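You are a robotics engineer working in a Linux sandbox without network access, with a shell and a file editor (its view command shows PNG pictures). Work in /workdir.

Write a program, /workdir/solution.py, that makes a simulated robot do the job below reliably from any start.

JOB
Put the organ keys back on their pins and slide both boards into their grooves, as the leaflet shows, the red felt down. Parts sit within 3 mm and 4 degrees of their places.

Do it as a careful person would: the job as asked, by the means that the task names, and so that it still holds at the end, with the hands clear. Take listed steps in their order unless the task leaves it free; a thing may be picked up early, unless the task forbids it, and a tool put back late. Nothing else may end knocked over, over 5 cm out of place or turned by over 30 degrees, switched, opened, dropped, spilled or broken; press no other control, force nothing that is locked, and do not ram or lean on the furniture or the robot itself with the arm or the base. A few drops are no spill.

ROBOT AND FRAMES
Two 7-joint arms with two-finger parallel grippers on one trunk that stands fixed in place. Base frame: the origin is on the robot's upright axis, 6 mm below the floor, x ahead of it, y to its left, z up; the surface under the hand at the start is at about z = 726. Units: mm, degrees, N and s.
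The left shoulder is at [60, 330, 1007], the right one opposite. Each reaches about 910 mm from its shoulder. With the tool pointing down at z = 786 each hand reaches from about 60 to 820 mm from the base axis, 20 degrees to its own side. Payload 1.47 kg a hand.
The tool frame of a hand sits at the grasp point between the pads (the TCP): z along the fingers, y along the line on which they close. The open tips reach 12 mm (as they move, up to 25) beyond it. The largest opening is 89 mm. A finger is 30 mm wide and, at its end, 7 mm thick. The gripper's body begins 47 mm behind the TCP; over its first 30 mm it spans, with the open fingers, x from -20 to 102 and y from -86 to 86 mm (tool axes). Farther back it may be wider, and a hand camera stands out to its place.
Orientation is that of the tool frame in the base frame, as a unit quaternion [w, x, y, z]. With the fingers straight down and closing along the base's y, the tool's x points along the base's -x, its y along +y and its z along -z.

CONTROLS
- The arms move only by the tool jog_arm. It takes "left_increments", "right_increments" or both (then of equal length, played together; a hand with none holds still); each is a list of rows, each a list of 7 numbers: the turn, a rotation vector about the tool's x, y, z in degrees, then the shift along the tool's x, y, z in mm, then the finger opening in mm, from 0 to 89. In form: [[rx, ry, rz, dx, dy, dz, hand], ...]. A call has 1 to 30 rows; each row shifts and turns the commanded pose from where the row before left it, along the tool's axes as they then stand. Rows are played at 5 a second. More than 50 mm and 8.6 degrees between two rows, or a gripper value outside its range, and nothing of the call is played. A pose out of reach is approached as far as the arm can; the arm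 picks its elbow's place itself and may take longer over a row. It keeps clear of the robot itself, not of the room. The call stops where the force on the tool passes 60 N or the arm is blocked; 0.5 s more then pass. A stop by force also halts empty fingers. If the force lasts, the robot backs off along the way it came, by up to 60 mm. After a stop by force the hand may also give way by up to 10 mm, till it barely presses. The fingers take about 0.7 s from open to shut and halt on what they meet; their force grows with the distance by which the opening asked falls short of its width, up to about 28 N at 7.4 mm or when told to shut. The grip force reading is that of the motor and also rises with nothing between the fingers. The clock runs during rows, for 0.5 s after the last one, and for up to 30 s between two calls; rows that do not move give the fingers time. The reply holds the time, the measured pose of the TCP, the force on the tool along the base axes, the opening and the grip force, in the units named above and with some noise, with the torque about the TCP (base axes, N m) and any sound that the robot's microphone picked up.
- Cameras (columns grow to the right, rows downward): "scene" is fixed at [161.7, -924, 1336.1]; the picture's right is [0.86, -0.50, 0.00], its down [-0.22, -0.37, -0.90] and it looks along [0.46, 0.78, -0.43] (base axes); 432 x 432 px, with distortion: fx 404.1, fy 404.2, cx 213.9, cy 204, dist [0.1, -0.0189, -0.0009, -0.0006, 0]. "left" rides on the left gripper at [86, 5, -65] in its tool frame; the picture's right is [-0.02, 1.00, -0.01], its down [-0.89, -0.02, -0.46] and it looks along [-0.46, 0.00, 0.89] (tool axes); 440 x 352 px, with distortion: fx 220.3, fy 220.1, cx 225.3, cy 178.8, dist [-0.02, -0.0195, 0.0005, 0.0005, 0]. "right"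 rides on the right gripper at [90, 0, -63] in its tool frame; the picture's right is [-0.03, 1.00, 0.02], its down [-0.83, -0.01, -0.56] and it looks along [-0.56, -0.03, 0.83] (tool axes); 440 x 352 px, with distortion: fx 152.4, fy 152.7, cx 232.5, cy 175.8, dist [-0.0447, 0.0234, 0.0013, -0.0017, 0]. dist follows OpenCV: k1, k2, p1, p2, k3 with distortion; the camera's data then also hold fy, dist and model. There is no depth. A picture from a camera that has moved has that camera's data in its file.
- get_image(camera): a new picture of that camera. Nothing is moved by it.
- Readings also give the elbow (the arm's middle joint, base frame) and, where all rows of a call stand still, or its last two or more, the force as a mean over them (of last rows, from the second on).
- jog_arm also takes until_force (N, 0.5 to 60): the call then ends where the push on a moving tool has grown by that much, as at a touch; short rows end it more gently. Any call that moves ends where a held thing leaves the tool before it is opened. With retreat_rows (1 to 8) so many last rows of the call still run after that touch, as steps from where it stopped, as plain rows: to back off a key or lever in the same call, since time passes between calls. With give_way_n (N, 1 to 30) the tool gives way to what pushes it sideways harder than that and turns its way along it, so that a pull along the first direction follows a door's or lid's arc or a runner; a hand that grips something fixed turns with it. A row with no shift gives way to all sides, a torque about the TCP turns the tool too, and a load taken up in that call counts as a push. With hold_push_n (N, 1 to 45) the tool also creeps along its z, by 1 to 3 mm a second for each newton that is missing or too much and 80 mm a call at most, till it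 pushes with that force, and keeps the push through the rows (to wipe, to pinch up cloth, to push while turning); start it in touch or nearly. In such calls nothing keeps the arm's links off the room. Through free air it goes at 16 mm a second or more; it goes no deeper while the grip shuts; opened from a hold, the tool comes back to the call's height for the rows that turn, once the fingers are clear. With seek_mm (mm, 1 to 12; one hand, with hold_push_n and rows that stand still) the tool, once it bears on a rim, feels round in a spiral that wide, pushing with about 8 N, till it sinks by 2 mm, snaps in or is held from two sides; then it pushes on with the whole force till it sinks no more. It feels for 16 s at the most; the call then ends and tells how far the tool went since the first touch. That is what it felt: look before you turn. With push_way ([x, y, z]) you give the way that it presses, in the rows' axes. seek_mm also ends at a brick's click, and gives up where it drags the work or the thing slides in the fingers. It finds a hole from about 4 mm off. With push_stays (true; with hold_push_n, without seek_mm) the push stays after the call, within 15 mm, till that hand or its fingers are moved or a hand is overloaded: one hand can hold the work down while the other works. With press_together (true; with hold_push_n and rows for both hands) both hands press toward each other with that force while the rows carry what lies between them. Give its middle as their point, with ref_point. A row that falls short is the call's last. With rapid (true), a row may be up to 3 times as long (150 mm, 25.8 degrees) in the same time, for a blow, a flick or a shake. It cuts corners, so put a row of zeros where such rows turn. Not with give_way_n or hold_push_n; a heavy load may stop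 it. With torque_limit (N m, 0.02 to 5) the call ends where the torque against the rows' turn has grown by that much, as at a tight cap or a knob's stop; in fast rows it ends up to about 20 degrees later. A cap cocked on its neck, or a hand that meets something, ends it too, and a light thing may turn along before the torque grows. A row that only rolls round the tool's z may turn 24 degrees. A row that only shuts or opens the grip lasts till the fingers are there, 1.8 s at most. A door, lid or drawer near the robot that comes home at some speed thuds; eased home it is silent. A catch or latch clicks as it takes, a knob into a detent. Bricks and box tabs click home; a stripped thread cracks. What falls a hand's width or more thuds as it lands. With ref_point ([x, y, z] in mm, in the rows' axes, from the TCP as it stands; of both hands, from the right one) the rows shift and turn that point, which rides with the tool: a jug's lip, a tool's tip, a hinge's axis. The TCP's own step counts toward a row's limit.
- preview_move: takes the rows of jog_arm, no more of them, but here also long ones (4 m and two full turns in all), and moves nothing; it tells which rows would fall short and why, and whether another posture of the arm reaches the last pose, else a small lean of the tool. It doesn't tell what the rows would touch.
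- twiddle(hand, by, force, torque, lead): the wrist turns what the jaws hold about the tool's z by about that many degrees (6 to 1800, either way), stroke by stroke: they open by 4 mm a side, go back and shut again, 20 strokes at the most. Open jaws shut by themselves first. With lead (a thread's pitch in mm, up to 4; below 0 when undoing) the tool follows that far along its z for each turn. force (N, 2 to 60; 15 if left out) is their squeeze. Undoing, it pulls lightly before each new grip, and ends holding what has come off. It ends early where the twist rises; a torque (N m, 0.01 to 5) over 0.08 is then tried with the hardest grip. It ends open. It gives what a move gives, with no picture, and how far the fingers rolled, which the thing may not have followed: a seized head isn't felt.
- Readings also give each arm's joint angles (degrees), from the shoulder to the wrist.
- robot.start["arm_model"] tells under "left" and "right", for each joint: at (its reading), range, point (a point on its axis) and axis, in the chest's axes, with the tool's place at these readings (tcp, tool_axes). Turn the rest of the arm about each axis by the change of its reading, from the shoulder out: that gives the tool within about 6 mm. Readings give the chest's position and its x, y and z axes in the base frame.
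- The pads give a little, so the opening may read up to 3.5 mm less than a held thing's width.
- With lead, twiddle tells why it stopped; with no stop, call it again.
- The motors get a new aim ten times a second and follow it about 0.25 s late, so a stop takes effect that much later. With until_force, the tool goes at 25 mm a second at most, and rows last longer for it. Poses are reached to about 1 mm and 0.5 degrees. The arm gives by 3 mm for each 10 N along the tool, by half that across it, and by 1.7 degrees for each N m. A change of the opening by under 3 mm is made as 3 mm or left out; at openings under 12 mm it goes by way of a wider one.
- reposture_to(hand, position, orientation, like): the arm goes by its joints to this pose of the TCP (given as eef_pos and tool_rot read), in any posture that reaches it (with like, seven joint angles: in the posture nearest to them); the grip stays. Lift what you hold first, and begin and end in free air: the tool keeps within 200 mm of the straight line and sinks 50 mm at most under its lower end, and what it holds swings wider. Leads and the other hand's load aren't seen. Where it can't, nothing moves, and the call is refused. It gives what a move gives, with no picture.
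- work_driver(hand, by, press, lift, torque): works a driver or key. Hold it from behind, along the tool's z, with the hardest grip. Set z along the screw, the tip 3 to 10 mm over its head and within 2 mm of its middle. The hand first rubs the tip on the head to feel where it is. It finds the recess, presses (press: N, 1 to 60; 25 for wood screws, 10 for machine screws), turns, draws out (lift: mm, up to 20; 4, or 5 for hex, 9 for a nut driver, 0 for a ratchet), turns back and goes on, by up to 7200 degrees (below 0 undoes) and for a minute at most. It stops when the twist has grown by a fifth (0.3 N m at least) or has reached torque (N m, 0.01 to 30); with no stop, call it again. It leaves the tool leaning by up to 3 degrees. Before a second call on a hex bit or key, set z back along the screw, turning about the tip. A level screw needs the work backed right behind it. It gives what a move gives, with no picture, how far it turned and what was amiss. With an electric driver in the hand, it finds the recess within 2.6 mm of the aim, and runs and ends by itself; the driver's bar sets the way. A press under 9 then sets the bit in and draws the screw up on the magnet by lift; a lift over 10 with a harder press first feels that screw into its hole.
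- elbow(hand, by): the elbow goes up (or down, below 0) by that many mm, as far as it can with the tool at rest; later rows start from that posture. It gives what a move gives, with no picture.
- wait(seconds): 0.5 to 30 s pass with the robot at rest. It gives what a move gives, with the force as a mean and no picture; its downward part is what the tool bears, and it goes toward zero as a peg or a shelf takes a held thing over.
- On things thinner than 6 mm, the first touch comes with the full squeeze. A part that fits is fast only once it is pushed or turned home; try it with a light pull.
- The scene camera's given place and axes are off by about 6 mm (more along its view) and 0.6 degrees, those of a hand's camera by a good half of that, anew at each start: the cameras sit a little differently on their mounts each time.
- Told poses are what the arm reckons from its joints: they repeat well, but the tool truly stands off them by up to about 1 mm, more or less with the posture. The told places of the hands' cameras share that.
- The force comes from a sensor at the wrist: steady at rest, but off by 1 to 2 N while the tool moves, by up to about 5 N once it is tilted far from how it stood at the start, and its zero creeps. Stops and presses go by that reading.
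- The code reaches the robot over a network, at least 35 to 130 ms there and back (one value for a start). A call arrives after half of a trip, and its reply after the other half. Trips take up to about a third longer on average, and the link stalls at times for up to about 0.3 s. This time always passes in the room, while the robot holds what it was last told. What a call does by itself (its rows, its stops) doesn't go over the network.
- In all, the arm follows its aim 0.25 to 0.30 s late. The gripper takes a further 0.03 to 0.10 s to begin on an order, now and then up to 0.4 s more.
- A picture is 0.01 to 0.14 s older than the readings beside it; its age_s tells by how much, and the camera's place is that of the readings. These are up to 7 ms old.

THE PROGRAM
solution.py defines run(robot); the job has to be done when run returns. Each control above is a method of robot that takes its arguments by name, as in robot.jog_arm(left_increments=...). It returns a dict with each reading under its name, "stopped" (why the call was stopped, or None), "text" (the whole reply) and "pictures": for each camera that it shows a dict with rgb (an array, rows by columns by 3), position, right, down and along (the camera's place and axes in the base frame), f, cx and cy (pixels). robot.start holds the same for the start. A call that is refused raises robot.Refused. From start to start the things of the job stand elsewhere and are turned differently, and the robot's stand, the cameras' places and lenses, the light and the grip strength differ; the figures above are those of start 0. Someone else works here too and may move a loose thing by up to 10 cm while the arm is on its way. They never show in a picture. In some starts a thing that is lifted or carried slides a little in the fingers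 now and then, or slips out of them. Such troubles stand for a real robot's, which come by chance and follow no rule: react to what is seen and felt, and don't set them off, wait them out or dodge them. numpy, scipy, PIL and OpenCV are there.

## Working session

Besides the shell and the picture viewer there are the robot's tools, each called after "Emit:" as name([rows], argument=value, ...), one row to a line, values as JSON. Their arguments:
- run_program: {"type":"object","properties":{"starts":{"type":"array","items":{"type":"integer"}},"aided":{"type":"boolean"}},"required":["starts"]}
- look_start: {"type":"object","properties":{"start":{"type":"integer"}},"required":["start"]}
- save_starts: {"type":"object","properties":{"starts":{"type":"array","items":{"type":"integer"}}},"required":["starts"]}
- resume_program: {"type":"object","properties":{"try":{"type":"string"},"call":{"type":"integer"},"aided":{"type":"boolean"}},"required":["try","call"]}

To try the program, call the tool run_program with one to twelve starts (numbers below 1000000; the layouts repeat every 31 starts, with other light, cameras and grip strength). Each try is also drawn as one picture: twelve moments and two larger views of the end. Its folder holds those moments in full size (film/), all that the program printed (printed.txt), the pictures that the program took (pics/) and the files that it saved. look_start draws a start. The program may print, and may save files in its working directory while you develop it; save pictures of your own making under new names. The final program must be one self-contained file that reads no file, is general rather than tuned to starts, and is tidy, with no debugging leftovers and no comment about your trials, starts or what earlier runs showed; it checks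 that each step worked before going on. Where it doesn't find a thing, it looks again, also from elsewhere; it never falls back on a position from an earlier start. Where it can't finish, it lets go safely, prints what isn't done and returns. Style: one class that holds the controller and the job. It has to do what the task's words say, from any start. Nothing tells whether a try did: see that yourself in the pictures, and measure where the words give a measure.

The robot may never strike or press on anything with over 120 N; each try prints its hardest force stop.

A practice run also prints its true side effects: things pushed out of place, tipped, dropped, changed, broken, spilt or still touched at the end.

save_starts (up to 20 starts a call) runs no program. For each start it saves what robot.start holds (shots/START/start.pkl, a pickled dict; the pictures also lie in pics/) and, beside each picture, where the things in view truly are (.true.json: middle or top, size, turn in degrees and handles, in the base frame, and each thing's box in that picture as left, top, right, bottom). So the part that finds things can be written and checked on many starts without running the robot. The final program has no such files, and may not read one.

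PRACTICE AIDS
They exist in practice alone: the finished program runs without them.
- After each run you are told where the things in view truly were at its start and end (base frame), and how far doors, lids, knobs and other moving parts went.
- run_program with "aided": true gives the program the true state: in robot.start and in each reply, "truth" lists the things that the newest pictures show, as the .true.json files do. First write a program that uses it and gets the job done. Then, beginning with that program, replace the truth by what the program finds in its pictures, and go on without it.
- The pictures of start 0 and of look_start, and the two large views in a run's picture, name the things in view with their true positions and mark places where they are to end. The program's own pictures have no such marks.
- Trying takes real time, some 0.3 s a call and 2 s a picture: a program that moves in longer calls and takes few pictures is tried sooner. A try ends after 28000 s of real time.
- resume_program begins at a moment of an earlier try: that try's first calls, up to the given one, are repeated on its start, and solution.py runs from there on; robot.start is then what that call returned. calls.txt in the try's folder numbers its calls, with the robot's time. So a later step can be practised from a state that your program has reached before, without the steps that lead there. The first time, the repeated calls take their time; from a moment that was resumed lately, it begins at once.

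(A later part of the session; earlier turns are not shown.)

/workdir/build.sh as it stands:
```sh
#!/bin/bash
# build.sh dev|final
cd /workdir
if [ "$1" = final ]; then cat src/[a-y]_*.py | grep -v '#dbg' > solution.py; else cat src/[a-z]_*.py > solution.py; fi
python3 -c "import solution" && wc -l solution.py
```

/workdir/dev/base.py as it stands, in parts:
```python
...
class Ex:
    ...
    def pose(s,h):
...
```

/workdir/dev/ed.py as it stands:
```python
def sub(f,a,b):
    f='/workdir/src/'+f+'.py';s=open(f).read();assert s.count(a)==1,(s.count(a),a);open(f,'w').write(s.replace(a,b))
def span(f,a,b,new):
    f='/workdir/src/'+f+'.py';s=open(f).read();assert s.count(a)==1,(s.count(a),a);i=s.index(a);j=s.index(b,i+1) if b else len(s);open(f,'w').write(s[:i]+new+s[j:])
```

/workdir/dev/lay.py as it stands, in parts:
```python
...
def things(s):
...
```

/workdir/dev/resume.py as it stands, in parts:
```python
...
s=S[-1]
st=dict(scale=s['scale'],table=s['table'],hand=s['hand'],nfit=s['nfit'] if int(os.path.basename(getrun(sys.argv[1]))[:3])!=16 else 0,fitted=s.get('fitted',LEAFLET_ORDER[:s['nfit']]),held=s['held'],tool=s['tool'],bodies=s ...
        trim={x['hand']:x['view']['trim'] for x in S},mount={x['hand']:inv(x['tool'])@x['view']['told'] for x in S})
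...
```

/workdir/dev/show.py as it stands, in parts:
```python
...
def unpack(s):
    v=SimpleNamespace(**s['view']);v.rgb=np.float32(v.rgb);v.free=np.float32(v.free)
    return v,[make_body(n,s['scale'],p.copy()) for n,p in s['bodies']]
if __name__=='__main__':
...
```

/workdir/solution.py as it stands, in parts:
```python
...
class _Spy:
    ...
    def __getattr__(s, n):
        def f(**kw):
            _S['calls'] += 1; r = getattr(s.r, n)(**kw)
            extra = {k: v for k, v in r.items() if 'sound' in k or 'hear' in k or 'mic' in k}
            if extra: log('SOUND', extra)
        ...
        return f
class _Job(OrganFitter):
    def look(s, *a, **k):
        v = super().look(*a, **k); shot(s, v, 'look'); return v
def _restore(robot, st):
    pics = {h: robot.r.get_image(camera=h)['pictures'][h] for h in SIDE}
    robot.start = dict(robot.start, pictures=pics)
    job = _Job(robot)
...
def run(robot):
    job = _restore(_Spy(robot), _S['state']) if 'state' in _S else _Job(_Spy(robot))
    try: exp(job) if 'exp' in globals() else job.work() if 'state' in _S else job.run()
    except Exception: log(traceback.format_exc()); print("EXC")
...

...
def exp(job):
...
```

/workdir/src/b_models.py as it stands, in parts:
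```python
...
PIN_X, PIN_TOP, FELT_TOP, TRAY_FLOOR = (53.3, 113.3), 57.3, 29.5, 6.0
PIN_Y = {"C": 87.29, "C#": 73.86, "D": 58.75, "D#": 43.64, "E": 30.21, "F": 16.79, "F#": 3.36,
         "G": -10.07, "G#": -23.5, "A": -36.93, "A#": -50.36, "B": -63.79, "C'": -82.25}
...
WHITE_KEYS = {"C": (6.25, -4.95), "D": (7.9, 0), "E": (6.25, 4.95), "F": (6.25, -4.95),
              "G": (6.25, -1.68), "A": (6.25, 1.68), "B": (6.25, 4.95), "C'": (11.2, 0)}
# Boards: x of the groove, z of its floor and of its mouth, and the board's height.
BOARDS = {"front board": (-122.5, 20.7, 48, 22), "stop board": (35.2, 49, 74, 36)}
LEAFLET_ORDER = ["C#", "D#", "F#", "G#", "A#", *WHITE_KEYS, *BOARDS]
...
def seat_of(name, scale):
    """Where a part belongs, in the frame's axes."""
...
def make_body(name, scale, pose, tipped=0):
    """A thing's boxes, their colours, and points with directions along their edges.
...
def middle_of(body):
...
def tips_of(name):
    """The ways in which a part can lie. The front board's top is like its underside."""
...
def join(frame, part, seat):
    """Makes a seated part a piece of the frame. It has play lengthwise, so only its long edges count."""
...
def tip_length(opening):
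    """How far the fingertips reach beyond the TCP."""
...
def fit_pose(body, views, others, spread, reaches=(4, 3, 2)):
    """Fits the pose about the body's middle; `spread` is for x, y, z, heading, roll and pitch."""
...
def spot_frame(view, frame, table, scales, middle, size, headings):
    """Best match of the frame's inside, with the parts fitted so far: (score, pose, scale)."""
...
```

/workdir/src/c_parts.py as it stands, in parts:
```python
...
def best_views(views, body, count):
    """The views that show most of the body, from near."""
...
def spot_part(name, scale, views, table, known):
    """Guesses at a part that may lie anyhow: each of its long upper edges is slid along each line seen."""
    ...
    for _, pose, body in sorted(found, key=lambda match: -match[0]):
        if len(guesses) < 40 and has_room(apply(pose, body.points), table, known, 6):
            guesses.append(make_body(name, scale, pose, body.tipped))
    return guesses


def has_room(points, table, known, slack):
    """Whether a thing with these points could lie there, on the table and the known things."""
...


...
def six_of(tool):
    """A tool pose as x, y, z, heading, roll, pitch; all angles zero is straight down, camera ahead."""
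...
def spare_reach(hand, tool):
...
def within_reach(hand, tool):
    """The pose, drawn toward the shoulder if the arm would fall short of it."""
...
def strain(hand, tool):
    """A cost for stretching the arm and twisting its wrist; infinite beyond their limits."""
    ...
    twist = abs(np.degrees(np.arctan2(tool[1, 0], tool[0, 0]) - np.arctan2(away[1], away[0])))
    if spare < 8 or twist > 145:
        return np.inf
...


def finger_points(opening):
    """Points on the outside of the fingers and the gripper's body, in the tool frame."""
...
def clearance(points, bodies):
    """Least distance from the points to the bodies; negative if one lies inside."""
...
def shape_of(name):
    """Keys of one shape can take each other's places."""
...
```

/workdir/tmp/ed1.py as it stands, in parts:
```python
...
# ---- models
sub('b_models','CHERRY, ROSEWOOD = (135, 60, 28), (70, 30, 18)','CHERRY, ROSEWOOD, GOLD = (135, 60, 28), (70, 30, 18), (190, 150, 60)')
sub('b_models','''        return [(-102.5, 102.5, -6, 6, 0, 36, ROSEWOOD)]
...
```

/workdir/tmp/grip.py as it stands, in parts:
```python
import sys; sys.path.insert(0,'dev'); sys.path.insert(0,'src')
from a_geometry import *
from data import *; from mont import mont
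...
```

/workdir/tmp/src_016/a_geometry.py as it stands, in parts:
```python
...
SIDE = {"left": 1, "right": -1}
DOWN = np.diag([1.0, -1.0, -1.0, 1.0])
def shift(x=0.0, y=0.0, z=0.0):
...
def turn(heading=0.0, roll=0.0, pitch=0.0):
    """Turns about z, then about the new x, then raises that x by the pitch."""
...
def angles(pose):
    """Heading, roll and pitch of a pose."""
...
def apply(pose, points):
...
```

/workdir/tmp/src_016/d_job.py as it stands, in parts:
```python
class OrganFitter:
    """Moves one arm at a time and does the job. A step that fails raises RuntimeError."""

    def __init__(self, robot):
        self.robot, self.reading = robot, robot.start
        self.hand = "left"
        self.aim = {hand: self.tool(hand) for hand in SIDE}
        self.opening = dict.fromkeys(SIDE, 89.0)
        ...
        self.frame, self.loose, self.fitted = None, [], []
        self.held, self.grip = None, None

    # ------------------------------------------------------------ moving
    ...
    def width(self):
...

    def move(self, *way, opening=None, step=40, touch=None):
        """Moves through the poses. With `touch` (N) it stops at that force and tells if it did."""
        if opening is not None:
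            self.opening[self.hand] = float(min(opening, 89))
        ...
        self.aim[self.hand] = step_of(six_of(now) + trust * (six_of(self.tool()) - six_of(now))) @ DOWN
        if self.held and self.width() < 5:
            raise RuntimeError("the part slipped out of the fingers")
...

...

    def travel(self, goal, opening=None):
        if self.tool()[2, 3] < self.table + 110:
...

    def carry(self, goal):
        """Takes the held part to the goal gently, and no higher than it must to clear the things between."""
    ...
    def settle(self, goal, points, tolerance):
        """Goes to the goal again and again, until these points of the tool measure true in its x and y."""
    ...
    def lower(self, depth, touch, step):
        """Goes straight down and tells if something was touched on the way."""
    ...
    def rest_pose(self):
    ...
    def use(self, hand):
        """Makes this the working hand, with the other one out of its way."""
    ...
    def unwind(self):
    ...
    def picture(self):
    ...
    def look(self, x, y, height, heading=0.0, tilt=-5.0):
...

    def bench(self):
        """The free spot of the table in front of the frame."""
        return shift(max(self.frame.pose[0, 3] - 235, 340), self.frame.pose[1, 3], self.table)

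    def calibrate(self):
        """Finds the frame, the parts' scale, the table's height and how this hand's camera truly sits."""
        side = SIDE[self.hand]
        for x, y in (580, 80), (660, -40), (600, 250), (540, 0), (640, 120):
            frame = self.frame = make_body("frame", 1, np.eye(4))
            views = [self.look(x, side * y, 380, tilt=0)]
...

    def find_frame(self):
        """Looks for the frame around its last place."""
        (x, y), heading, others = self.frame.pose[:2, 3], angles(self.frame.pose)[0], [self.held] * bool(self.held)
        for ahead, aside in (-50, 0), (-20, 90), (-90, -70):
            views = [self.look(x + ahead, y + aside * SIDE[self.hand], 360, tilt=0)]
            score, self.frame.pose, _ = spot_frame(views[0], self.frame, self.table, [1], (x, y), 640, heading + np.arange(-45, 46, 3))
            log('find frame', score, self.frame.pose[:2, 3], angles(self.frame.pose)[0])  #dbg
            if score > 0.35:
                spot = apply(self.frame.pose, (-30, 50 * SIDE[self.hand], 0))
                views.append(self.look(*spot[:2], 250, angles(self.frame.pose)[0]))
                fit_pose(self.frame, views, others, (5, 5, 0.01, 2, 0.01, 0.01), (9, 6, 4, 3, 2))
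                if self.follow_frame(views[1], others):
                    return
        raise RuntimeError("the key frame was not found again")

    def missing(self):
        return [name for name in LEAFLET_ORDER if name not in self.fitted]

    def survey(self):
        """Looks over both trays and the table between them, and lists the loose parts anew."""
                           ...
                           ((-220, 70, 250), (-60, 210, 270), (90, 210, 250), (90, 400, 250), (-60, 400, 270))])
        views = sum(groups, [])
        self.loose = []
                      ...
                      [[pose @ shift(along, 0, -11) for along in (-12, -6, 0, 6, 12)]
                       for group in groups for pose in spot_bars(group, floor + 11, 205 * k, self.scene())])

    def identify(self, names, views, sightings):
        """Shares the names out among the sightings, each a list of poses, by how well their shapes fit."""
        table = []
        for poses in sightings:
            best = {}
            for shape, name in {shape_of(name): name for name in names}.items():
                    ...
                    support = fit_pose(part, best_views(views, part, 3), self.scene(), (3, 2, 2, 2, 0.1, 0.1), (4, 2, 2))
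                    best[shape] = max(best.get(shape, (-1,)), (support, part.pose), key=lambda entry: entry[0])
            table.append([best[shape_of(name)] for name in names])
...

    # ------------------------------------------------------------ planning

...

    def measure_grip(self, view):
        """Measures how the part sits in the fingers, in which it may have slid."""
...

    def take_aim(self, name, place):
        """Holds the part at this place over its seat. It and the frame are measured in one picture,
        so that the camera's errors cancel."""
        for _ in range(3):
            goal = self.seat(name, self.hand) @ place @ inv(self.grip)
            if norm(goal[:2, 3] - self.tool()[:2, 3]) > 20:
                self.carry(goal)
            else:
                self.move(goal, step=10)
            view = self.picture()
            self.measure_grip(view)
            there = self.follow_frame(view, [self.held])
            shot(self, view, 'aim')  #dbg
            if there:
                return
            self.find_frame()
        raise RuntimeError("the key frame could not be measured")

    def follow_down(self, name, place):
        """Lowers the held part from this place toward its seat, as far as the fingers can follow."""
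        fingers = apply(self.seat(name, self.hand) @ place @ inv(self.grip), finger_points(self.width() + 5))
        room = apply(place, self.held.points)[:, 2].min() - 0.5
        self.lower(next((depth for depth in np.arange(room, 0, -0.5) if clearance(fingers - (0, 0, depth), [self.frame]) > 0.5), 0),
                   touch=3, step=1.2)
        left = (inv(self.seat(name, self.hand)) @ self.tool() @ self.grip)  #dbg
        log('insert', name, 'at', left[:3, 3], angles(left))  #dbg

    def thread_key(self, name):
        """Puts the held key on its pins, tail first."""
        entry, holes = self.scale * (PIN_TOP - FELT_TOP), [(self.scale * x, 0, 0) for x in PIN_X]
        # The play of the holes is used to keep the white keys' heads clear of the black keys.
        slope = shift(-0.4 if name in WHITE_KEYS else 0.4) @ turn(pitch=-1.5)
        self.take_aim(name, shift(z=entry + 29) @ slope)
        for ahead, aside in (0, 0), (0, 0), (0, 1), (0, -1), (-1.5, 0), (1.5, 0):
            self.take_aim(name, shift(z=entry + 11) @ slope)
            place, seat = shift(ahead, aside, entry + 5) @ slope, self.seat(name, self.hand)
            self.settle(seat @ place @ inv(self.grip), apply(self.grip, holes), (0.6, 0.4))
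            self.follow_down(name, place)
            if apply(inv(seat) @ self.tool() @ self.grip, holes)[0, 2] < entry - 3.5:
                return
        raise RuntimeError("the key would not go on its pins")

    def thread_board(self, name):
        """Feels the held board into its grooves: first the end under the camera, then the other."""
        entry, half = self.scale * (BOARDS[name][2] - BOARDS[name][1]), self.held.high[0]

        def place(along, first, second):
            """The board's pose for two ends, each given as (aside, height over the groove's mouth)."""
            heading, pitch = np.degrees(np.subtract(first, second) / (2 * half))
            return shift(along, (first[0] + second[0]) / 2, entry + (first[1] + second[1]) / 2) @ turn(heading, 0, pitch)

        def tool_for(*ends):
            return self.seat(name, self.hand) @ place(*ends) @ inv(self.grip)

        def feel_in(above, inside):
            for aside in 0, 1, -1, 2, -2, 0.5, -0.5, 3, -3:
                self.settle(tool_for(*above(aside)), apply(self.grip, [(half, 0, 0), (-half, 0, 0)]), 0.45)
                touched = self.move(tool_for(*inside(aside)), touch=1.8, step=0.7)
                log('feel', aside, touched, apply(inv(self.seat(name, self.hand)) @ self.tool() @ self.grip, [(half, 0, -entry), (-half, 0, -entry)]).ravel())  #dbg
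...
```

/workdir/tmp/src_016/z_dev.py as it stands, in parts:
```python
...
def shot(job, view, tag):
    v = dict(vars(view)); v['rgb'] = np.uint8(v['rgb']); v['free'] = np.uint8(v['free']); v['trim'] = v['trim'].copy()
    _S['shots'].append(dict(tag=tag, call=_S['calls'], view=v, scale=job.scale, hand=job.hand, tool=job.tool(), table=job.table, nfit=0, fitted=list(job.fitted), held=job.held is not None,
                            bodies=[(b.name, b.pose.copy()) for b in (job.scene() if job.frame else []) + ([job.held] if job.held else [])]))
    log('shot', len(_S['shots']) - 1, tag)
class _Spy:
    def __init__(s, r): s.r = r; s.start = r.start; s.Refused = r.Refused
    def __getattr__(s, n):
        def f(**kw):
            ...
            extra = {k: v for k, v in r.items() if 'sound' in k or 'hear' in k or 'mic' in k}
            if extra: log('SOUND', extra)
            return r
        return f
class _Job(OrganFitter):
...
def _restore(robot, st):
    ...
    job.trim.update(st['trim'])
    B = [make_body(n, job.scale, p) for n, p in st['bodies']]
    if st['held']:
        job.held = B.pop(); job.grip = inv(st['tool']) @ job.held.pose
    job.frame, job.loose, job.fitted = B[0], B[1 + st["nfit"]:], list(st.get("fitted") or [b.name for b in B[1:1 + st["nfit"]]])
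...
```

```bash
cd /workdir && cat > tmp/ed2.py <<'EOF'
import sys; sys.path.insert(0,'dev')
from ed import *
sub('b_models','(-122.5, 20.7, 48, 22)','(-122.5, 20.2, 48, 22)')
sub('a_geometry','DOWN = ','OTHER = {"left": "right", "right": "left"}\nDOWN = ')
sub('c_parts','''        if len(guesses) < 40 and has_room(apply(pose, body.points), table, known, 6):
''','''        body.pose = pose
        if len(guesses) < 40 and has_room(body, table, known, 5):
''')
span('c_parts','def has_room(','\n\n# ---','''def has_room(body, table, known, slack=3.5):
    """Whether the body could lie where it is, on the table and the known things."""
    middles = body.boxes.mean(2)
    cores = [np.c_[body.boxes[:, 0] @ (share, 1 - share), middles[:, 1:]] for share in np.linspace(0, 1, 15)]
    points = apply(body.pose, np.vstack([body.points, *cores]))
    return min(points[:, 2].min() - table, clearance(points, known)) > -slack
''')
sub('c_parts','if spare < 8 or twist > 145:','if spare < 8 or twist > 145 or tool[2, 2] > -0.58:')
open('src/c_parts.py','a').write('''

def far_places(name):
    """Two places along a part, far enough apart for a hand at each."""
    return (-72, 72) if name in BOARDS else (-42, 102)


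def grasp(part, x, depth, way=0, pitch=0, roll=0):
    """How to hold the part at x along it, with the fingertips this deep under its top."""
    boxes = part.boxes[(part.boxes[:, 0, 0] <= x) & (x <= part.boxes[:, 0, 1])]
    top = boxes[:, 2].max()
    sides = boxes[boxes[:, 2, 1] > top - depth, 1]
    y, half = (sides.min() + sides.max()) / 2, np.ptp(sides) / 2
    cos, sin = np.cos(np.radians(roll)), abs(np.sin(np.radians(roll)))
    over, under = half * cos + 6 * sin, (half + (depth - 6) * sin) / cos
    hold = (shift(x, y, top - 6) @ turn(way, roll)
            @ shift(0, np.sign(roll) * (over - under) / 2, 6 - depth + 9 * abs(np.sin(np.radians(pitch))))
            @ turn(pitch=pitch) @ DOWN @ shift(z=-tip_length(2 * half)))
    underside = list(product((x - 15, x + 15), (y - half, y + half), [boxes[:, 2].min()]))
    return SimpleNamespace(part=part, hold=hold, way=way, opening=over + under + 5, width=2 * half,
                           core=np.array([x, y, top - 9]), floor=apply(part.pose, underside)[:, 2].min())


def manners(part):
    """The ways worth trying to take a part: (cost, where to, arguments of grasp)."""
    board, black = part.name in BOARDS, shape_of(part.name) == "black"
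    ways = {"bench": product(np.arange(part.low[0] + 14, part.high[0] - 8, 15), (7, 9.5, 12), (0, 180),
                             (-25, -12, 0, 12, 25), (0, -12, 12, -22, 22, -30, 30, -38, 38, -46, 46))}
    if part.state == "benched" and part.tipped:
        ways["other hand"] = product(far_places(part.name), (7, 9.5), (0, 180), [0], [0])
    if part.state != "strayed" and not part.tipped:
        depth = 12 if part.name == "stop board" else 7.5 + black * part.high[2] * 13 / 29
        places = [(x if way else -x, way) for x in (0, 20, 40, 60) for way in (0, 180)] if board else [(-9, 0)]
        ways["seat"] = [(x, depth, way, pitch, 0) for x, way in places for pitch in range(0, 36, 5)]
    for target in ways:
        detour = (target == "bench") * (110 if part.state == "benched" else 10)
        for x, depth, way, pitch, roll in ways[target]:
            cost = abs(x - (0 if board else 14 if black else -9)) / 15 + abs(pitch) / 8 + abs(roll) / 4
            cost += max(12 - depth, 0) * (0.2 + 2 * abs(np.sin(np.radians(roll))))
            yield cost + detour, target, (part, x, depth, way, pitch, roll)
''')

sub('d_job','''    """Moves one arm at a time and does the job. A step that fails raises RuntimeError."""
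''','''    """Moves one arm at a time and does the job. A step that fails raises RuntimeError.

    A part that can't go straight to its seat is first put on the bench, a free spot of the table.
    A loose part's state is "untouched", "benched", or "strayed" if it had to be searched for.
    """
''')
sub('d_job','''        self.held, self.grip = None, None
''','''        self.part, self.held, self.grip = None, None, None
        self.failed_grasps = []
''')
span('d_job','    def move(','        if opening is not None','''    def move(self, *way, opening=None, step=40, touch=None, again=True):
        """Moves through the poses. With `touch` (N) it stops at that force and tells if it did."""
''')
span('d_job','        if self.held and self.width() < 5:','    def travel(','''        if self.held:
            self.held.pose = self.tool() @ self.grip
            if self.width() < 5:
                self.held.state, self.held = "strayed", None
                raise RuntimeError("the part slipped out of the fingers")
        if again and ("left the tool" in stopped if stopped else short and not touch):
            return self.move(*way if stopped else way[-1:], step=step, touch=touch, again=False)
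        if (stopped or short) and not touch:
            raise RuntimeError(stopped or "the arm fell short of its aim")
        return bool(stopped)

    def raised(self, tool, height=135):
        """The pose above this one at which the hand and its load pass over everything."""
        level = max([self.table + height] + [apply(part.pose, part.points)[:, 2].max() + 50 for part in self.loose])
        return within_reach(self.hand, shift(z=max(level - tool[2, 3], 0)) @ tool)

''')
span('d_job','    def bench(','    def calibrate(','''    def bench(self):
        """A free spot of the table: in front of the frame, or else farther aside."""
        x, y = self.frame.pose[:2, 3]
        spots = [shift(np.clip(x - 235, 340, 400), y, self.table)]
        spots += [shift(380, y - np.sign(y) * aside, self.table) for aside in (130, 260, -130)]
        patch = list(product(range(-45, 46, 6), range(-126, 127, 6), [10]))
        return max(spots, key=lambda spot: clearance(apply(spot, patch), self.scene()) > 0)

''')
span('d_job','    def find_frame(','    def missing(','''    def find_frame(self):
        """Looks for the frame around its last place."""
        last, others = self.frame.pose, [self.held] * bool(self.held)
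        (x, y), headings = last[:2, 3], angles(last)[0] + np.arange(-45, 46, 3)
        for ahead, aside in (-50, 0), (-20, 90), (-90, -70):
            views = [self.look(x + ahead, y + aside * SIDE[self.hand], 360, tilt=0)]
            score, self.frame.pose, _ = spot_frame(views[0], self.frame, self.table, [1], (x, y), 640, headings)
            log('find frame', score, self.frame.pose[:2, 3], angles(self.frame.pose)[0])  #dbg
            if score > 0.35:
                spot = apply(self.frame.pose, (-30, 50 * SIDE[self.hand], 0))
                views.append(self.look(*spot[:2], 250, angles(self.frame.pose)[0]))
                fit_pose(self.frame, views, others, (5, 5, 0.01, 2, 0.01, 0.01), (9, 6, 4, 3, 2))
                if self.follow_frame(views[1], others):
                    return
            self.frame.pose = last
        raise RuntimeError("the key frame was not found again")

''')
span('d_job','    def survey(','        views = sum(groups','''    def survey(self, offset=0):
        """Looks over both trays and the table between them, and lists the loose parts anew."""
        x, y = self.frame.pose[:2, 3]
        groups = []
        for hand in self.hand, OTHER[self.hand]:
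            self.use(hand)
            groups.append([self.look(x + ahead + offset, y + SIDE[hand] * (aside + offset), height) for ahead, aside, height
                           in ((-220, 70, 250), (-60, 210, 270), (90, 210, 250), (90, 400, 250), (-60, 400, 270))])
''')
sub('d_job','''205 * k, self.scene())])
''','''205 * k, self.scene())])
        for name in self.missing():
            if all(part.name != name for part in self.loose):
                part = self.likeliest(spot_part(name, k, views, self.table, self.scene()), views)
                if part:
                    self.search(part)
''')
sub('d_job','''                    best[shape] = max(''','''                    support *= has_room(part, self.table, self.scene())
                    best[shape] = max(''')
span('d_job','    # ------------------------------------------------------------ planning','    def measure_grip(','''    def likeliest(self, guesses, views):
        """The guess that fits the pictures best, if any does."""
        supports = [fit_pose(guess, best_views(views, guess, 5), self.scene(), (3, 3, 3, 2, 10, 2), (5, 3, 2, 2))
                    * has_room(guess, self.table, self.scene()) for guess in guesses]
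        for i in np.argsort(supports)[::-1][[0, 8, 20]] if len(guesses) > 20 else []: log('guess', i, guesses[i].name, supports[i], guesses[i].tipped, apply(guesses[i].pose, middle_of(guesses[i])), angles(guesses[i].pose))  #dbg
        return guesses[np.argmax(supports)] if max(supports, default=0) > 0.35 else None

    def search(self, lost):
        """Looks all round a part's last place, and tells if it was found there, lying anyhow."""
        last, name = apply(lost.pose, middle_of(lost)), self.missing()[0]
        if last[1] * SIDE[self.hand] < -100:
            self.use(OTHER[self.hand])
        views = [self.look(max(last[0] + ahead, 290), last[1] + aside, 230)
                 for ahead, aside in ((0, 0), (-70, -90), (90, -90), (90, 90), (-70, 90))]
        self.loose = [part for part in self.loose if part is not lost]
        guesses = spot_part(lost.name, self.scale, views, self.table, self.scene())
        if shape_of(name) == shape_of(lost.name):
            guesses += [make_body(name, self.scale, pose) for pose in self.over_seat(name)]
        found = self.likeliest(guesses, views)
        searched(self, lost, found)  #dbg
        if found:
            stayed = lost.state == "benched" and norm(apply(found.pose, middle_of(found)) - last) < 40
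            self.part, found.state = found, "benched" if stayed else "strayed"
            self.loose.append(found)
        return bool(found)

    # ------------------------------------------------------------ planning

    def seat(self, name, hand=None):
        """Where a part belongs. Boards are alike end for end, so they face the way that suits the hand."""
        return self.frame.pose @ seat_of(name, self.scale) @ turn(180 * (name in BOARDS and (hand or self.hand) == "left"))

    def over_seat(self, name):
        """Poses that a part may have on its way down the pins or the grooves."""
        return [self.seat(name) @ shift(z=height) @ turn(pitch=pitch)
                for height, pitch in [(0, 0), *product((4, 10, 16, 22), (-3, 0, 3))]]

    def entry(self, name):
        """The part's two points that go in first, and how high over the seat they do."""
        if name in BOARDS:
            return self.scale * np.array([(102.5, 0, 0), (-102.5, 0, 0)]), self.scale * (BOARDS[name][2] - BOARDS[name][1])
        return self.scale * np.array([(x, 0, 0) for x in PIN_X]), self.scale * (PIN_TOP - FELT_TOP)

    def threaded(self, part, name):
        """Whether the part is on both pins or in both grooves of this seat."""
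        points, entry = self.entry(name)
        now = apply(inv(self.seat(name)) @ part.pose, points)
        return not part.tipped and np.abs(np.abs(now) - np.abs(points))[:, :2].max() < 4 and now[:, 2].max() < entry - 3

    def plan(self, parts, name):
        """The cheapest way to take one of these parts on toward this seat."""
        x, y = self.frame.pose[:2, 3]
        seats = {hand: self.seat(name, hand) @ shift(z=40) for hand in SIDE}
        best, least = None, np.inf
        for own_cost, target, manner in sorted((way for part in parts for way in manners(part)), key=lambda way: way[0]):
            if own_cost >= least:
                break
            plan = grasp(*manner)
            tool = plan.part.pose @ plan.hold
            for hand in SIDE:
                cost = own_cost + strain(hand, tool) + 2 * (hand != self.hand)
                cost += 8 * sum(norm(tool[:3, 3] - failed) < 20 for failed in self.failed_grasps)
                if target == "seat":
                    cost += strain(hand, seats[hand] @ turn(plan.way) @ plan.hold)
                if cost >= least or target == "other hand" and (plan.part.tipped - 90 * SIDE[hand] + plan.way) % 360 == 180:
                    continue
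                points = apply(tool, finger_points(plan.opening))
                room = min(clearance(points, self.scene(without=plan.part)), clearance(points, [plan.part]) + 1,
                           2 * (points[:, 2].min() - plan.floor))
                by_leaflet = points[(np.abs(points[:, 1] - y) < 250) & (points[:, 2] > self.table + 45), 0] - x - 170
                cost += 3 * max(3 - room, 0) + by_leaflet.max(initial=0) / 8
                if cost < least:
                    best, least, plan.hand, plan.target = plan, cost, hand, target
                    plan.note = room, manner[1:]  #dbg
        if not best:
            raise RuntimeError("no such part was seen within reach")
        log('plan', name, best.hand, best.part.state, best.part.tipped, '->', best.target, 'cost', least, 'room', best.note[0], np.array(best.note[1]), best.opening)  #dbg
        return best

    # ------------------------------------------------------------ handling

    def pick(self, plan):
        """Checks from close by that the part is still there, and lifts it."""
        part = self.part = plan.part
        self.use(plan.hand)
        views = []
        if part.name in BOARDS:
            across = (angles(part.pose)[0] + 30 * SIDE[self.hand]) % 180 - 90 - 30 * SIDE[self.hand]
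            views.append(self.look(*apply(shift(*part.pose[:3, 3]) @ turn(across), (-10, 0, 0))[:2], 210, across, -10))
        self.failed_grasps.append((part.pose @ plan.hold)[:3, 3])
        self.travel(part.pose @ plan.hold @ shift(z=-45), opening=40)
        views.append(self.picture())
        before = part.pose  #dbg
        support = fit_pose(part, views, self.scene(without=part), (3, 3, 0.3, 2, 0.2, 0.1), (8, 5, 3, 2))
        log('pick fit', support, (inv(before) @ part.pose)[:3, 3], angles(inv(before) @ part.pose)); shot(self, views[-1], 'pick')  #dbg
        if support < 0.35:
            raise RuntimeError("the part is no longer where it was")
        self.close_on(plan, shortfall=2.5 if plan.target == "seat" else 7)
        self.failed_grasps.pop()
        self.loose = [other for other in self.loose if other is not part]
        self.move(within_reach(self.hand, shift(z=20) @ self.aim[self.hand]), step=10)

    def close_on(self, plan, shortfall):
        """Brings the fingers round the part, at most this far short of the plan, and shuts them on it."""
        part = plan.part
        self.move(part.pose @ plan.hold @ shift(z=-32), opening=plan.opening, step=8)
        self.settle(part.pose @ plan.hold @ shift(z=-32), [(0, 0, 50)], (1.2, 0.6))
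        if self.move(self.aim[self.hand] @ shift(z=32), touch=3, step=2.5):
            if (inv(self.tool()) @ part.pose @ plan.hold)[2, 3] > shortfall:
                raise RuntimeError("the fingers met something beside the part")
            self.move(shift(z=1) @ self.tool())
        self.move(opening=0)
        if self.width() < 5 or self.width() > plan.width + 9:
            raise RuntimeError("the fingers did not close on the part")
        # The pads centre the part and turn it parallel to themselves.
        seen = inv(self.tool() @ DOWN) @ part.pose
        x, _, z = apply(seen, plan.core)
        self.grip = DOWN @ shift(x, 0, z) @ turn(plan.way, 0, angles(seen)[2]) @ shift(*-plan.core)
        if part.name in BOARDS and not part.tipped:
            self.grip = self.grip @ turn(plan.way)
        self.part = self.held = part
        log('grip', self.width(), plan.width, six_of(inv(self.grip)))  #dbg

    def release(self):
        """Opens the fingers a little and draws them off the part."""
        self.held = None
        self.move(opening=self.width() + 5)
        self.move(within_reach(self.hand, shift(z=35) @ self.aim[self.hand]), step=12)

    def hand_over(self):
        """Passes the held part to the other hand, which takes it a quarter turn farther round."""
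        part, side, way = self.held, SIDE[self.hand], 180 * (self.grip[0, 0] < 0)
        between = shift(430, 0, self.table + 110) @ turn(roll=-45 * side)
        self.carry(between @ turn(way) @ shift(*-middle_of(part)) @ inv(self.grip))
        roll, tips = 90 * side + way, tips_of(part.name)
        righted = make_body(part.name, self.scale, part.pose @ turn(roll=roll), (part.tipped - roll) % (90 * len(tips)))
        righted.state = "strayed"
        plan = grasp(righted, max(far_places(part.name), key=lambda x: abs(x - inv(self.grip)[0, 3])), 11, way)
        plan.opening += 12
        self.hand, self.held = OTHER[self.hand], None
        try:
            self.travel(righted.pose @ plan.hold @ shift(z=-70), opening=plan.opening)
            self.held = part; shot(self, self.picture(), 'pass'); self.held = None  #dbg
            self.close_on(plan, shortfall=4)
            self.hand, part = OTHER[self.hand], righted
        finally:
            self.held = None
            self.move(opening=self.width() + 14)
            self.move(self.aim[self.hand] @ shift(z=-70), step=15)
            self.use(OTHER[self.hand])
            self.held = part

    def set_down(self):
        """Puts the held part crosswise on the bench, where either hand can take it either way round."""
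        part, heading = self.held, -75 * SIDE[self.hand] * np.sign(self.grip[0, 0])
        goal = self.bench() @ turn(heading) @ shift(-middle_of(part)[0], 0, -part.low[2])
        sure = part.state == "untouched"
        self.carry(shift(z=14 if sure else 26) @ goal @ inv(self.grip))
        self.lower(18 if sure else 36, touch=2.8, step=1.5)
        part.state = "benched"
        self.release()
        log('set down', part.pose[2, 3] - goal[2, 3])  #dbg
        part.pose[2, 3] = goal[2, 3]
        self.loose.append(part)
        if not sure and not self.search(part):
            raise RuntimeError("the part is not where it was put")

''')
span('d_job','    def take_aim(','    def follow_down(','''    def take_aim(self, name, place):
        """Holds the part at this place over its seat. A key and the frame are measured in one picture,
        so that the camera's errors cancel."""
        for _ in range(3):
            goal = self.seat(name) @ place @ inv(self.grip)
            if norm(goal[:2, 3] - self.tool()[:2, 3]) > 20:
                self.carry(goal)
            else:
                self.move(goal, step=10)
            view = self.picture()
            if name not in BOARDS:
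                self.measure_grip(view)
            there = self.follow_frame(view, [self.held])
            shot(self, view, 'aim')  #dbg
            if there:
                return
            self.find_frame()
        raise RuntimeError("the key frame could not be measured")

''')
span('d_job','    def follow_down(',None,'''    def follow_down(self, name, place):
        """Lowers the held part from this place toward its seat, as far as the fingers can follow."""
        fingers = apply(self.seat(name) @ place @ inv(self.grip), finger_points(self.width() + 5))
        depths = np.arange(apply(place, self.held.points)[:, 2].min() - 0.5, 0, -0.5)
        self.lower(next((depth for depth in depths if clearance(fingers - (0, 0, depth), [self.frame]) > 0.5), 0),
                   touch=3, step=1.2)
        left = inv(self.seat(name)) @ self.held.pose  #dbg
        log('insert', name, 'at', left[:3, 3], angles(left))  #dbg

    def thread_key(self, name):
        """Puts the held key on its pins, tail first."""
        holes, entry = self.entry(name)
        # The play of the holes is used to keep the white keys' heads clear of the black keys.
        slope = shift(-0.4 if name in WHITE_KEYS else 0.4) @ turn(pitch=-1.5)
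        self.take_aim(name, shift(z=entry + 29) @ slope)
        for ahead, aside in (0, 0), (0, 0), (0, 1), (0, -1), (-1.5, 0), (1.5, 0):
            self.take_aim(name, shift(z=entry + 11) @ slope)
            place = shift(ahead, aside, entry + 5) @ slope
            self.settle(self.seat(name) @ place @ inv(self.grip), apply(self.grip, holes), (0.6, 0.4))
            self.follow_down(name, place)
            if self.threaded(self.held, name):
                return
        raise RuntimeError("the key would not go on its pins")

    def thread_board(self, name):
        """Feels the held board into its grooves: first the end under the camera, then the other."""
        ends, entry = self.entry(name)
        self.take_aim(name, shift(z=self.scale * (88 - BOARDS[name][1])))
        self.take_aim(name, shift(0, -4 * SIDE[self.hand], entry + 10))
        mouth = self.seat(name) @ shift(z=entry)

        # Pressed on the cheeks beside the grooves, the board turns level in the fingers.
        self.lower(32, touch=12, step=1.5)
        now = inv(mouth) @ self.held.pose
        log('levelled', now[:3, 3], angles(now))  #dbg
        if abs(now[2, 3]) > 7:
            raise RuntimeError("the board does not rest on the cheeks")
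        self.grip = inv(self.tool()) @ mouth @ shift(*now[:2, 3]) @ turn(*angles(now)[:2])
        self.move(shift(z=7) @ self.aim[self.hand], step=7)

        def tool_for(along, first, second):
            """Each end is given as (aside, height over the groove's mouth)."""
            heading, pitch = np.degrees(np.subtract(first, second) / np.ptp(ends))
            return mouth @ shift(along, *np.add(first, second) / 2) @ turn(heading, 0, pitch) @ inv(self.grip)

        def goes_in(end, above, inside):
            self.settle(tool_for(*above), apply(self.grip, [end]), 0.45)
            touched = self.move(tool_for(*inside), touch=2.5, step=0.6)
            log('feel', above, touched, apply(inv(mouth) @ self.held.pose, ends).ravel())  #dbg
            return apply(inv(mouth) @ self.held.pose, end)[2] < -3

        for along, first in (-4, 0), (-5, 1), (-5, -1), (-8, 0), (-6, 2), (-6, -2), (-6, 3), (-6, -3):
            if goes_in(ends[0], (along, (first, 3), (0, 13)), (along, (first, -6), (0, 4))):
                break
        else:
            raise RuntimeError("the board would not go into its first groove")
        for second in 0, 1, -1, 0, 2, -2, 0.5, -0.5, 3, -3:
            self.move(tool_for(along, (first, -6), (0, 4)), step=3)
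            self.move(tool_for(along + 12, (first, -6), (0, 4)), touch=2.5, step=0.7)
            along = (inv(mouth) @ self.held.pose)[0, 3] - 0.8
            if goes_in(ends[1], (along, (first, -6), (second, 3)), (along, (first, -8), (second, -8))):
                return self.follow_down(name, inv(self.seat(name)) @ self.held.pose)
        raise RuntimeError("the board would not go into its second groove")

    def check_seating(self, part, name):
        """Looks from aside whether the part stands in line over its seat, however far it has sunk."""
        side = SIDE[self.hand]
        for _ in range(2):
            seat, heading = self.seat(name), angles(self.frame.pose)[0]
            if name in BOARDS:
                view = self.look(*apply(seat, (0, -70 * side, 0))[:2], 230, heading, 0)
            else:
                aside = side if abs(PIN_Y[name]) < 45 else -np.sign(PIN_Y[name])
                view = self.look(*apply(seat, (30, 75 * aside, 0))[:2], 220, heading, -10)
            trials = []
            for part.pose in self.over_seat(name):
                trials.append((fit_pose(part, [view], [self.frame], (0.5, 0.2, 1.5, 0.1, 0.5, 1), (3, 2)), part.pose))
            support, part.pose = max(trials, key=lambda trial: trial[0])
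            rise = apply(inv(seat) @ part.pose, [(part.low[0], 0, 0), (part.high[0], 0, 0)])[:, 2]  #dbg
            log('seating', name, support, trials[0][0], rise); self.held = part; shot(self, view, 'after'); self.held = None  #dbg
            if self.follow_frame(view, [part]) and support > 0.25:
                return
            self.find_frame()
        raise RuntimeError("the part is not over its seat")

    def press(self, name):
        """Pushes a part home with the end of the shut fingers, and feels by their height that it is."""
        k, side = self.scale, SIDE[self.hand]
        if name in BOARDS:
            x, floor, _, height = BOARDS[name]
            spot = shift(x * k + 3 * np.sign(x), 0, (floor + height) * k)
        else:
            spot = shift(86 * k, np.clip(PIN_Y[name] * k, 18 - 95 * k, 95 * k - 18), (FELT_TOP + 16) * k)
        for lean in range(0, 39, 2):
            goal = (self.frame.pose @ spot @ shift(z=0.5 + 5 * np.sin(np.radians(lean)))
                    @ turn(-90 * side, lean * side) @ DOWN @ shift(z=-24))
            if spare_reach(self.hand, shift(z=32) @ goal) > 10:
                break
        self.travel(within_reach(self.hand, shift(z=60) @ goal), opening=0)
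        self.settle(shift(z=32) @ goal, [(0, 0, 24)], 1)
        for force in 8, 16, 28, 42:
            self.lower(self.tool()[2, 3] - goal[2, 3] + 5 + 0.9 * force, touch=force, step=2.5)
            log('pressed', name, lean, force, self.tool()[2, 3] - goal[2, 3], self.reading[f"{self.hand}_ft_force"])  #dbg
            if abs(self.tool()[2, 3] - goal[2, 3]) < 2:
                return
        raise RuntimeError("the part does not go home")

    # ------------------------------------------------------------ the job

    def advance(self, name):
        """Takes a part one step toward this seat."""
        parts = [part for part in self.loose if shape_of(part.name) == shape_of(name)]
        self.part = next((part for part in parts if self.threaded(part, name)), None)
        if not self.part:
            plan = self.plan([part for part in parts if part.state != "untouched"] or parts, name)
            self.pick(plan)
            if plan.target == "other hand":
                self.hand_over()
            if plan.target != "seat":
                return self.set_down()
            self.part.state = "strayed"
            self.thread_board(name) if name in BOARDS else self.thread_key(name)
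            self.release()
        self.check_seating(self.part, name)
        self.press(name)
        self.loose = [part for part in self.loose if part is not self.part]
        join(self.frame, self.part, seat_of(name, self.scale))
        self.fitted.append(name)

    def recover(self, setbacks):
        """Gets the hand clear after a failed step, and sees anew how things lie."""
        if self.held:
            self.held.state = "strayed"
            self.move(self.raised(self.aim[self.hand]), step=10)
            return self.set_down()
        self.release()
        self.move(self.raised(self.aim[self.hand], 260), opening=89)
        self.unwind()
        self.find_frame()
        handled = self.part and (self.part.state != "untouched" or setbacks % 2)
        if not (handled and self.search(self.part)):
            self.survey(offset=(0, -50, 50)[setbacks % 3])

    def install(self, name):
        """Brings a part to this seat, in spite of setbacks."""
        setbacks, trouble, self.failed_grasps = 0, None, []
        for _ in range(20):
            try:
                if trouble:
                    self.recover(setbacks - 1)
                trouble = None
                self.advance(name)
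            except (RuntimeError, self.robot.Refused) as error:
                log('TROUBLE', name, error)  #dbg
                setbacks, trouble = setbacks + 1, error
            if name in self.fitted:
                return
            if setbacks > 7:
                break
        raise RuntimeError(f"{name}: {trouble or 'it could not be taken the right way'}")

    def work(self):
        for name in self.missing():
            self.install(name)
        self.travel(self.rest_pose(), opening=89)

    def run(self):
        for self.hand in SIDE:
            self.unwind()
        results = []
        for hand in SIDE:
            self.use(hand)
            results.append(self.calibrate())
        self.table, self.scale = np.mean(results, 0)
        self.frame = make_body("frame", self.scale, shift(z=self.table - self.frame.pose[2, 3]) @ self.frame.pose)
        self.survey()
        self.work()


def run(robot):
    OrganFitter(robot).run()
''')
sub('z_dev',"bodies=[(b.name, b.pose.copy()) for b in (job.scene() if job.frame else []) + ([job.held] if job.held else [])]))",
 "bodies=[(b.name, b.pose.copy()) for b in B], extra=[(b.tipped, b.state) for b in B], truth=_S.get('truth')))")
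sub('z_dev',"    _S['shots'].append(","    B = (job.scene() if job.frame else []) + ([job.held] if job.held else [])\n    _S['shots'].append(")
sub('z_dev',"            if extra: log('SOUND', extra)\n","            if extra: log('SOUND', extra)\n            if n == 'get_image': _S['truth'] = r.get('truth')\n")
sub('z_dev',"class _Spy:","""def searched(job, lost, found):
    _S['shots'][-1].update(tag='search', lost=(lost.name, lost.pose.copy(), lost.tipped, lost.state), found=found and (found.pose.copy(), found.tipped),
                           known=[(b.name, b.pose.copy(), b.tipped) for b in job.scene()])
class _Spy:""")
sub('z_dev',"    B = [make_body(n, job.scale, p) for n, p in st['bodies']]\n","""    B = [make_body(n, job.scale, p, e[0]) for (n, p), e in zip(st['bodies'], st['extra'])]
    for b, e in zip(B, st['extra']): b.state = e[1]
""")
sub('z_dev',"job.held = B.pop();","job.part = job.held = B.pop();")
EOF
python3 tmp/ed2.py && sed -i "s/bodies=s\['bodies'\],/bodies=s['bodies'],extra=s.get('extra',[(0,'untouched')]*20),/" dev/resume.py && sed -i "s/return v,\[make_body(n,s\['scale'\],p.copy()) for n,p in s\['bodies'\]\]/return v,[make_body(n,s['scale'],p.copy(),e[0]) for (n,p),e in zip(s['bodies'],s.get('extra',[(0,0)]*20))]/" dev/show.py && ./build.sh dev; grep -a pressed runs/020_start0/log.txt | cut -c1-150 | head -8
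```

```text
1255 solution.py
6 pressed C 8 8 21.19 [0.14 -0.03 -0.99] [-0.63 0.08 1.7 ]
7 pressed C 8 16 17.19 [0.15 -0.02 -0.99] [-0.47 0.31 1.6 ]
8 pressed C 8 28 1.59 [0.14 -0.02 -0.99] [-1.3 -0.66 3.2 ]
12 pressed C 25 8 3.0 [0.41 -0.08 -0.91] [0.22 -0.06 1.3 ]
16 pressed D# 6 8 1.09 [0.11 -0.02 -0.99] [-0.06 -0.22 1.3 ]
20 pressed D# 15 8 1.77 [0.25 -0.05 -0.97] [-0.26 -0.25 1.1 ]
24 pressed D# 25 8 2.6 [0.42 -0.08 -0.9 ] [-0.22 0.06 1. ]
28 pressed D# 35 8 3.49 [0.56 -0.11 -0.82] [-0.12 0.08 1.5 ]
```

```bash
cd /workdir && cat > tmp/ed3.py <<'EOF'
import sys; sys.path.insert(0,'dev')
from ed import *
span('d_job','        roll, tips = 90 * side','        righted.state','''        roll = 90 * side + way
        righted = make_body(part.name, self.scale, part.pose @ turn(roll=roll), (part.tipped - roll) % 360)
''')
sub('d_job','turn(plan.way, 0, angles(seen)[2])','turn(plan.way, 0, np.degrees(np.arcsin(seen[2, 0])))')
sub('z_dev','''            _S['calls'] += 1; r = getattr(s.r, n)(**kw)
''','''            if n == 'jog_arm' and _S.pop('drop', 0):
                (key, rows), = kw.items(); i = _S['rng'].integers(min(len(rows), 27)); w = _S['job'].width()
                rows = rows[:i] + [r[:6] + [w + 14] for r in (rows + [[0] * 7] * 3)[i:i + 3]]
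                s.r.jog_arm(**{key: rows}); _S['calls'] += 2; log('DROPPED at row', i)
                return dict(s.r.jog_arm(**{key: [[0] * 7] * 2}), stopped='the held thing left the tool')
            _S['calls'] += 1; r = getattr(s.r, n)(**kw)
''')
sub('z_dev','''class _Job(OrganFitter):
''','''class _Job(OrganFitter):
    def carry(s, goal):
        if _S['rng'].random() < _S.get('p', 0) * (1 if s.missing()[0] not in _S.setdefault('dropped', []) else 0.15):
            _S['drop'] = 1; _S['dropped'].append(s.missing()[0])
        super().carry(goal)
''')
sub('z_dev','''    try: exp(job)''','''    _S['job'], _S['rng'] = job, np.random.default_rng(int(1e4 * abs(job.mount['left'][:3, 3].sum())))
    try: exp(job)''')
EOF
python3 tmp/ed3.py && cat > tmp/e2.py <<'EOF'

def _work(job):
    for name in ['C#','D','front board','stop board']:
        parts=[p for p in job.loose if shape_of(p.name)==shape_of(name)]
        job.pick(job.plan(parts,name))
        p=job.held
        job.carry(job.bench()@shift(0,0,45)@turn(-60*SIDE[job.hand],_S['rng'].choice([-55,55]))@shift(*-middle_of(p))@turn(180*(job.grip[0,0]<0))@inv(job.grip))
        job.held=None; p.state='strayed'
        job.move(opening=45)
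        job.recover(0)
        job.install(name)
    job.travel(job.rest_pose(),opening=89)
_Job.work=_work
EOF
./build.sh dev && cat tmp/e2.py >> solution.py
```

```text
1265 solution.py
```

Emit:
run_program(starts=[0,3,6], aided=true)

```text
start 0: the program ran to its end; ended at 1268 s after 663 calls; force stops 0; side effects: octave slip is still touched; picture: runs/021_start0/film.png
truly, at the start (base frame, mm): key frame middle [617.0, -38.0, 763.0], turned -101.0 degrees; white organ key middle [686.0, 314.0, 741.0], turned 80.0 degrees; black organ key middle [629.0, -250.0, 747.0], turned 103.0 degrees; white organ key middle [670.0, 222.0, 741.0], turned 80.0 degrees; black organ key middle [620.0, -305.0, 747.0], turned 95.0 degrees; white organ key middle [640.0, -457.0, 741.0], turned 99.0 degrees; white organ key middle [669.0, 129.0, 741.0], turned 73.0 degrees; black organ key middle [633.0, -332.0, 747.0], turned 95.0 degrees; white organ key middle [697.0, 348.0, 741.0], turned 85.0 degrees; black organ key middle [821.0, 218.0, 747.0], turned -10.0 degrees; white organ key middle [661.0, 175.0, 741.0], turned 80.0 degrees; black organ key middle [655.0, -402.0, 747.0], turned 101.0 degrees; white organ key middle [681.0, 281.0, 741.0], turned -97.0 degrees; white organ key middle [635.0, -502.0, 741.0], turned 99.0 degrees; low front board middle [768.0, -383.0, 743.0], turned 102.0 degrees; felted stop board middle [628.0, -367.0, 750.0], turned -172.0 degrees
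truly, at the end (base frame, mm): key frame middle [616.0, -39.0, 763.0], turned -101.0 degrees; white organ key middle [686.0, 314.0, 741.0], turned 80.0 degrees; black organ key middle [663.0, 27.0, 770.0], turned -101.0 degrees; white organ key middle [635.0, 17.0, 765.0], turned -101.0 degrees; black organ key middle [620.0, -305.0, 747.0], turned 95.0 degrees; white organ key middle [640.0, -457.0, 741.0], turned 99.0 degrees; white organ key middle [669.0, 129.0, 741.0], turned 73.0 degrees; black organ key middle [633.0, -332.0, 747.0], turned 95.0 degrees; white organ key middle [697.0, 348.0, 741.0], turned 85.0 degrees; black organ key middle [821.0, 218.0, 747.0], turned -10.0 degrees; white organ key middle [661.0, 175.0, 741.0], turned 80.0 degrees; black organ key middle [655.0, -402.0, 747.0], turned 101.0 degrees; white organ key middle [681.0, 281.0, 741.0], turned -97.0 degrees; white organ key middle [635.0, -502.0, 741.0], turned 99.0 degrees; low front board middle [495.0, -16.0, 764.0], turned 79.0 degrees; felted stop board middle [628.0, -367.0, 750.0], turned -172.0 degrees
EXC

start 3: the program ran to its end; ended at 396 s after 195 calls; force stops 0; side effects: none; picture: runs/021_start3/film.png
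truly, at the start (base frame, mm): key frame middle [623.0, -21.0, 752.0], turned -99.0 degrees; white organ key middle [608.0, 371.0, 732.0], turned 90.0 degrees; black organ key middle [637.0, -207.0, 737.0], turned 108.0 degrees; white organ key middle [615.0, 258.0, 732.0], turned 70.0 degrees; black organ key middle [680.0, -370.0, 737.0], turned 97.0 degrees; white organ key middle [663.0, -421.0, 732.0], turned 95.0 degrees; white organ key middle [597.0, 169.0, 732.0], turned 71.0 degrees; black organ key middle [636.0, -302.0, 737.0], turned 94.0 degrees; white organ key middle [632.0, 406.0, 732.0], turned -86.0 degrees; black organ key middle [669.0, -337.0, 737.0], turned -82.0 degrees; white organ key middle [602.0, 223.0, 732.0], turned -108.0 degrees; black organ key middle [811.0, -300.0, 737.0], turned 5.0 degrees; white organ key middle [610.0, 327.0, 732.0], turned 96.0 degrees; white organ key middle [659.0, -476.0, 732.0], turned 93.0 degrees; low front board middle [779.0, 243.0, 734.0], turned -101.0 degrees; felted stop board middle [672.0, -238.0, 740.0], turned 8.0 degrees
truly, at the end (base frame, mm): key frame middle [531.0, -18.0, 752.0], turned -99.0 degrees; white organ key middle [608.0, 371.0, 732.0], turned 90.0 degrees; black organ key middle [637.0, -207.0, 737.0], turned 108.0 degrees; black organ key middle [680.0, -370.0, 737.0], turned 97.0 degrees; white organ key middle [663.0, -421.0, 732.0], turned 95.0 degrees; white organ key middle [597.0, 169.0, 732.0], turned 71.0 degrees; black organ key middle [636.0, -302.0, 737.0], turned 94.0 degrees; white organ key middle [632.0, 406.0, 732.0], turned -86.0 degrees; black organ key middle [571.0, 45.0, 759.0], turned -99.0 degrees; white organ key middle [602.0, 223.0, 732.0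], turned -108.0 degrees; black organ key middle [811.0, -300.0, 737.0], turned 5.0 degrees; white organ key middle [659.0, -476.0, 732.0], turned 93.0 degrees; low front board middle [779.0, 243.0, 734.0], turned -101.0 degrees; felted stop board middle [672.0, -238.0, 740.0], turned 8.0 degrees; white key tray middle [640.0, 281.0, 724.0], turned -98.0 degrees; keyboard leaflet middle [928.0, -19.0, 842.0], turned -86.0 degrees
EXC

start 6: the program ran to its end; ended at 445 s after 220 calls; force stops 0; side effects: octave slip is still touched; picture: runs/021_start6/film.png
truly, at the start (base frame, mm): key frame middle [720.0, -7.0, 756.0], turned -93.0 degrees; white organ key middle [722.0, 363.0, 735.0], turned -94.0 degrees; black organ key middle [782.0, -300.0, 740.0], turned 178.0 degrees; white organ key middle [715.0, 280.0, 735.0], turned 82.0 degrees; black organ key middle [654.0, -224.0, 740.0], turned 78.0 degrees; white organ key middle [634.0, -395.0, 735.0], turned 88.0 degrees; white organ key middle [702.0, 165.0, 735.0], turned 79.0 degrees; black organ key middle [859.0, 282.0, 740.0], turned 173.0 degrees; white organ key middle [736.0, 400.0, 735.0], turned -99.0 degrees; black organ key middle [663.0, -305.0, 740.0], turned 86.0 degrees; white organ key middle [711.0, 211.0, 735.0], turned 75.0 degrees; black organ key middle [648.0, -340.0, 740.0], turned 85.0 degrees; white organ key middle [716.0, 316.0, 735.0], turned 82.0 degrees; white organ key middle [637.0, -443.0, 735.0], turned 87.0 degrees; low front board middle [670.0, -187.0, 737.0], turned -4.0 degrees; felted stop board middle [635.0, -264.0, 743.0], turned -4.0 degrees
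truly, at the end (base frame, mm): key frame middle [720.0, -7.0, 756.0], turned -93.0 degrees; black organ key middle [782.0, -300.0, 740.0], turned 178.0 degrees; white organ key middle [731.0, 50.0, 758.0], turned -94.0 degrees; black organ key middle [654.0, -224.0, 740.0], turned 78.0 degrees; white organ key middle [634.0, -395.0, 735.0], turned 88.0 degrees; white organ key middle [702.0, 165.0, 735.0], turned 79.0 degrees; black organ key middle [859.0, 282.0, 740.0], turned 173.0 degrees; white organ key middle [736.0, 400.0, 735.0], turned -99.0 degrees; black organ key middle [756.0, 63.0, 763.0], turned -93.0 degrees; white organ key middle [711.0, 211.0, 735.0], turned 75.0 degrees; black organ key middle [648.0, -340.0, 740.0], turned 85.0 degrees; white organ key middle [637.0, -443.0, 735.0], turned 87.0 degrees; low front board middle [424.0, -26.0, 798.0], turned 54.0 degrees; felted stop board middle [635.0, -264.0, 743.0], turned -4.0 degrees; black key tray middle [668.0, -315.0, 727.0], turned -94.0 degrees; white key tray middle [743.0, 288.0, 727.0], turned -98.0 degrees
EXC
```

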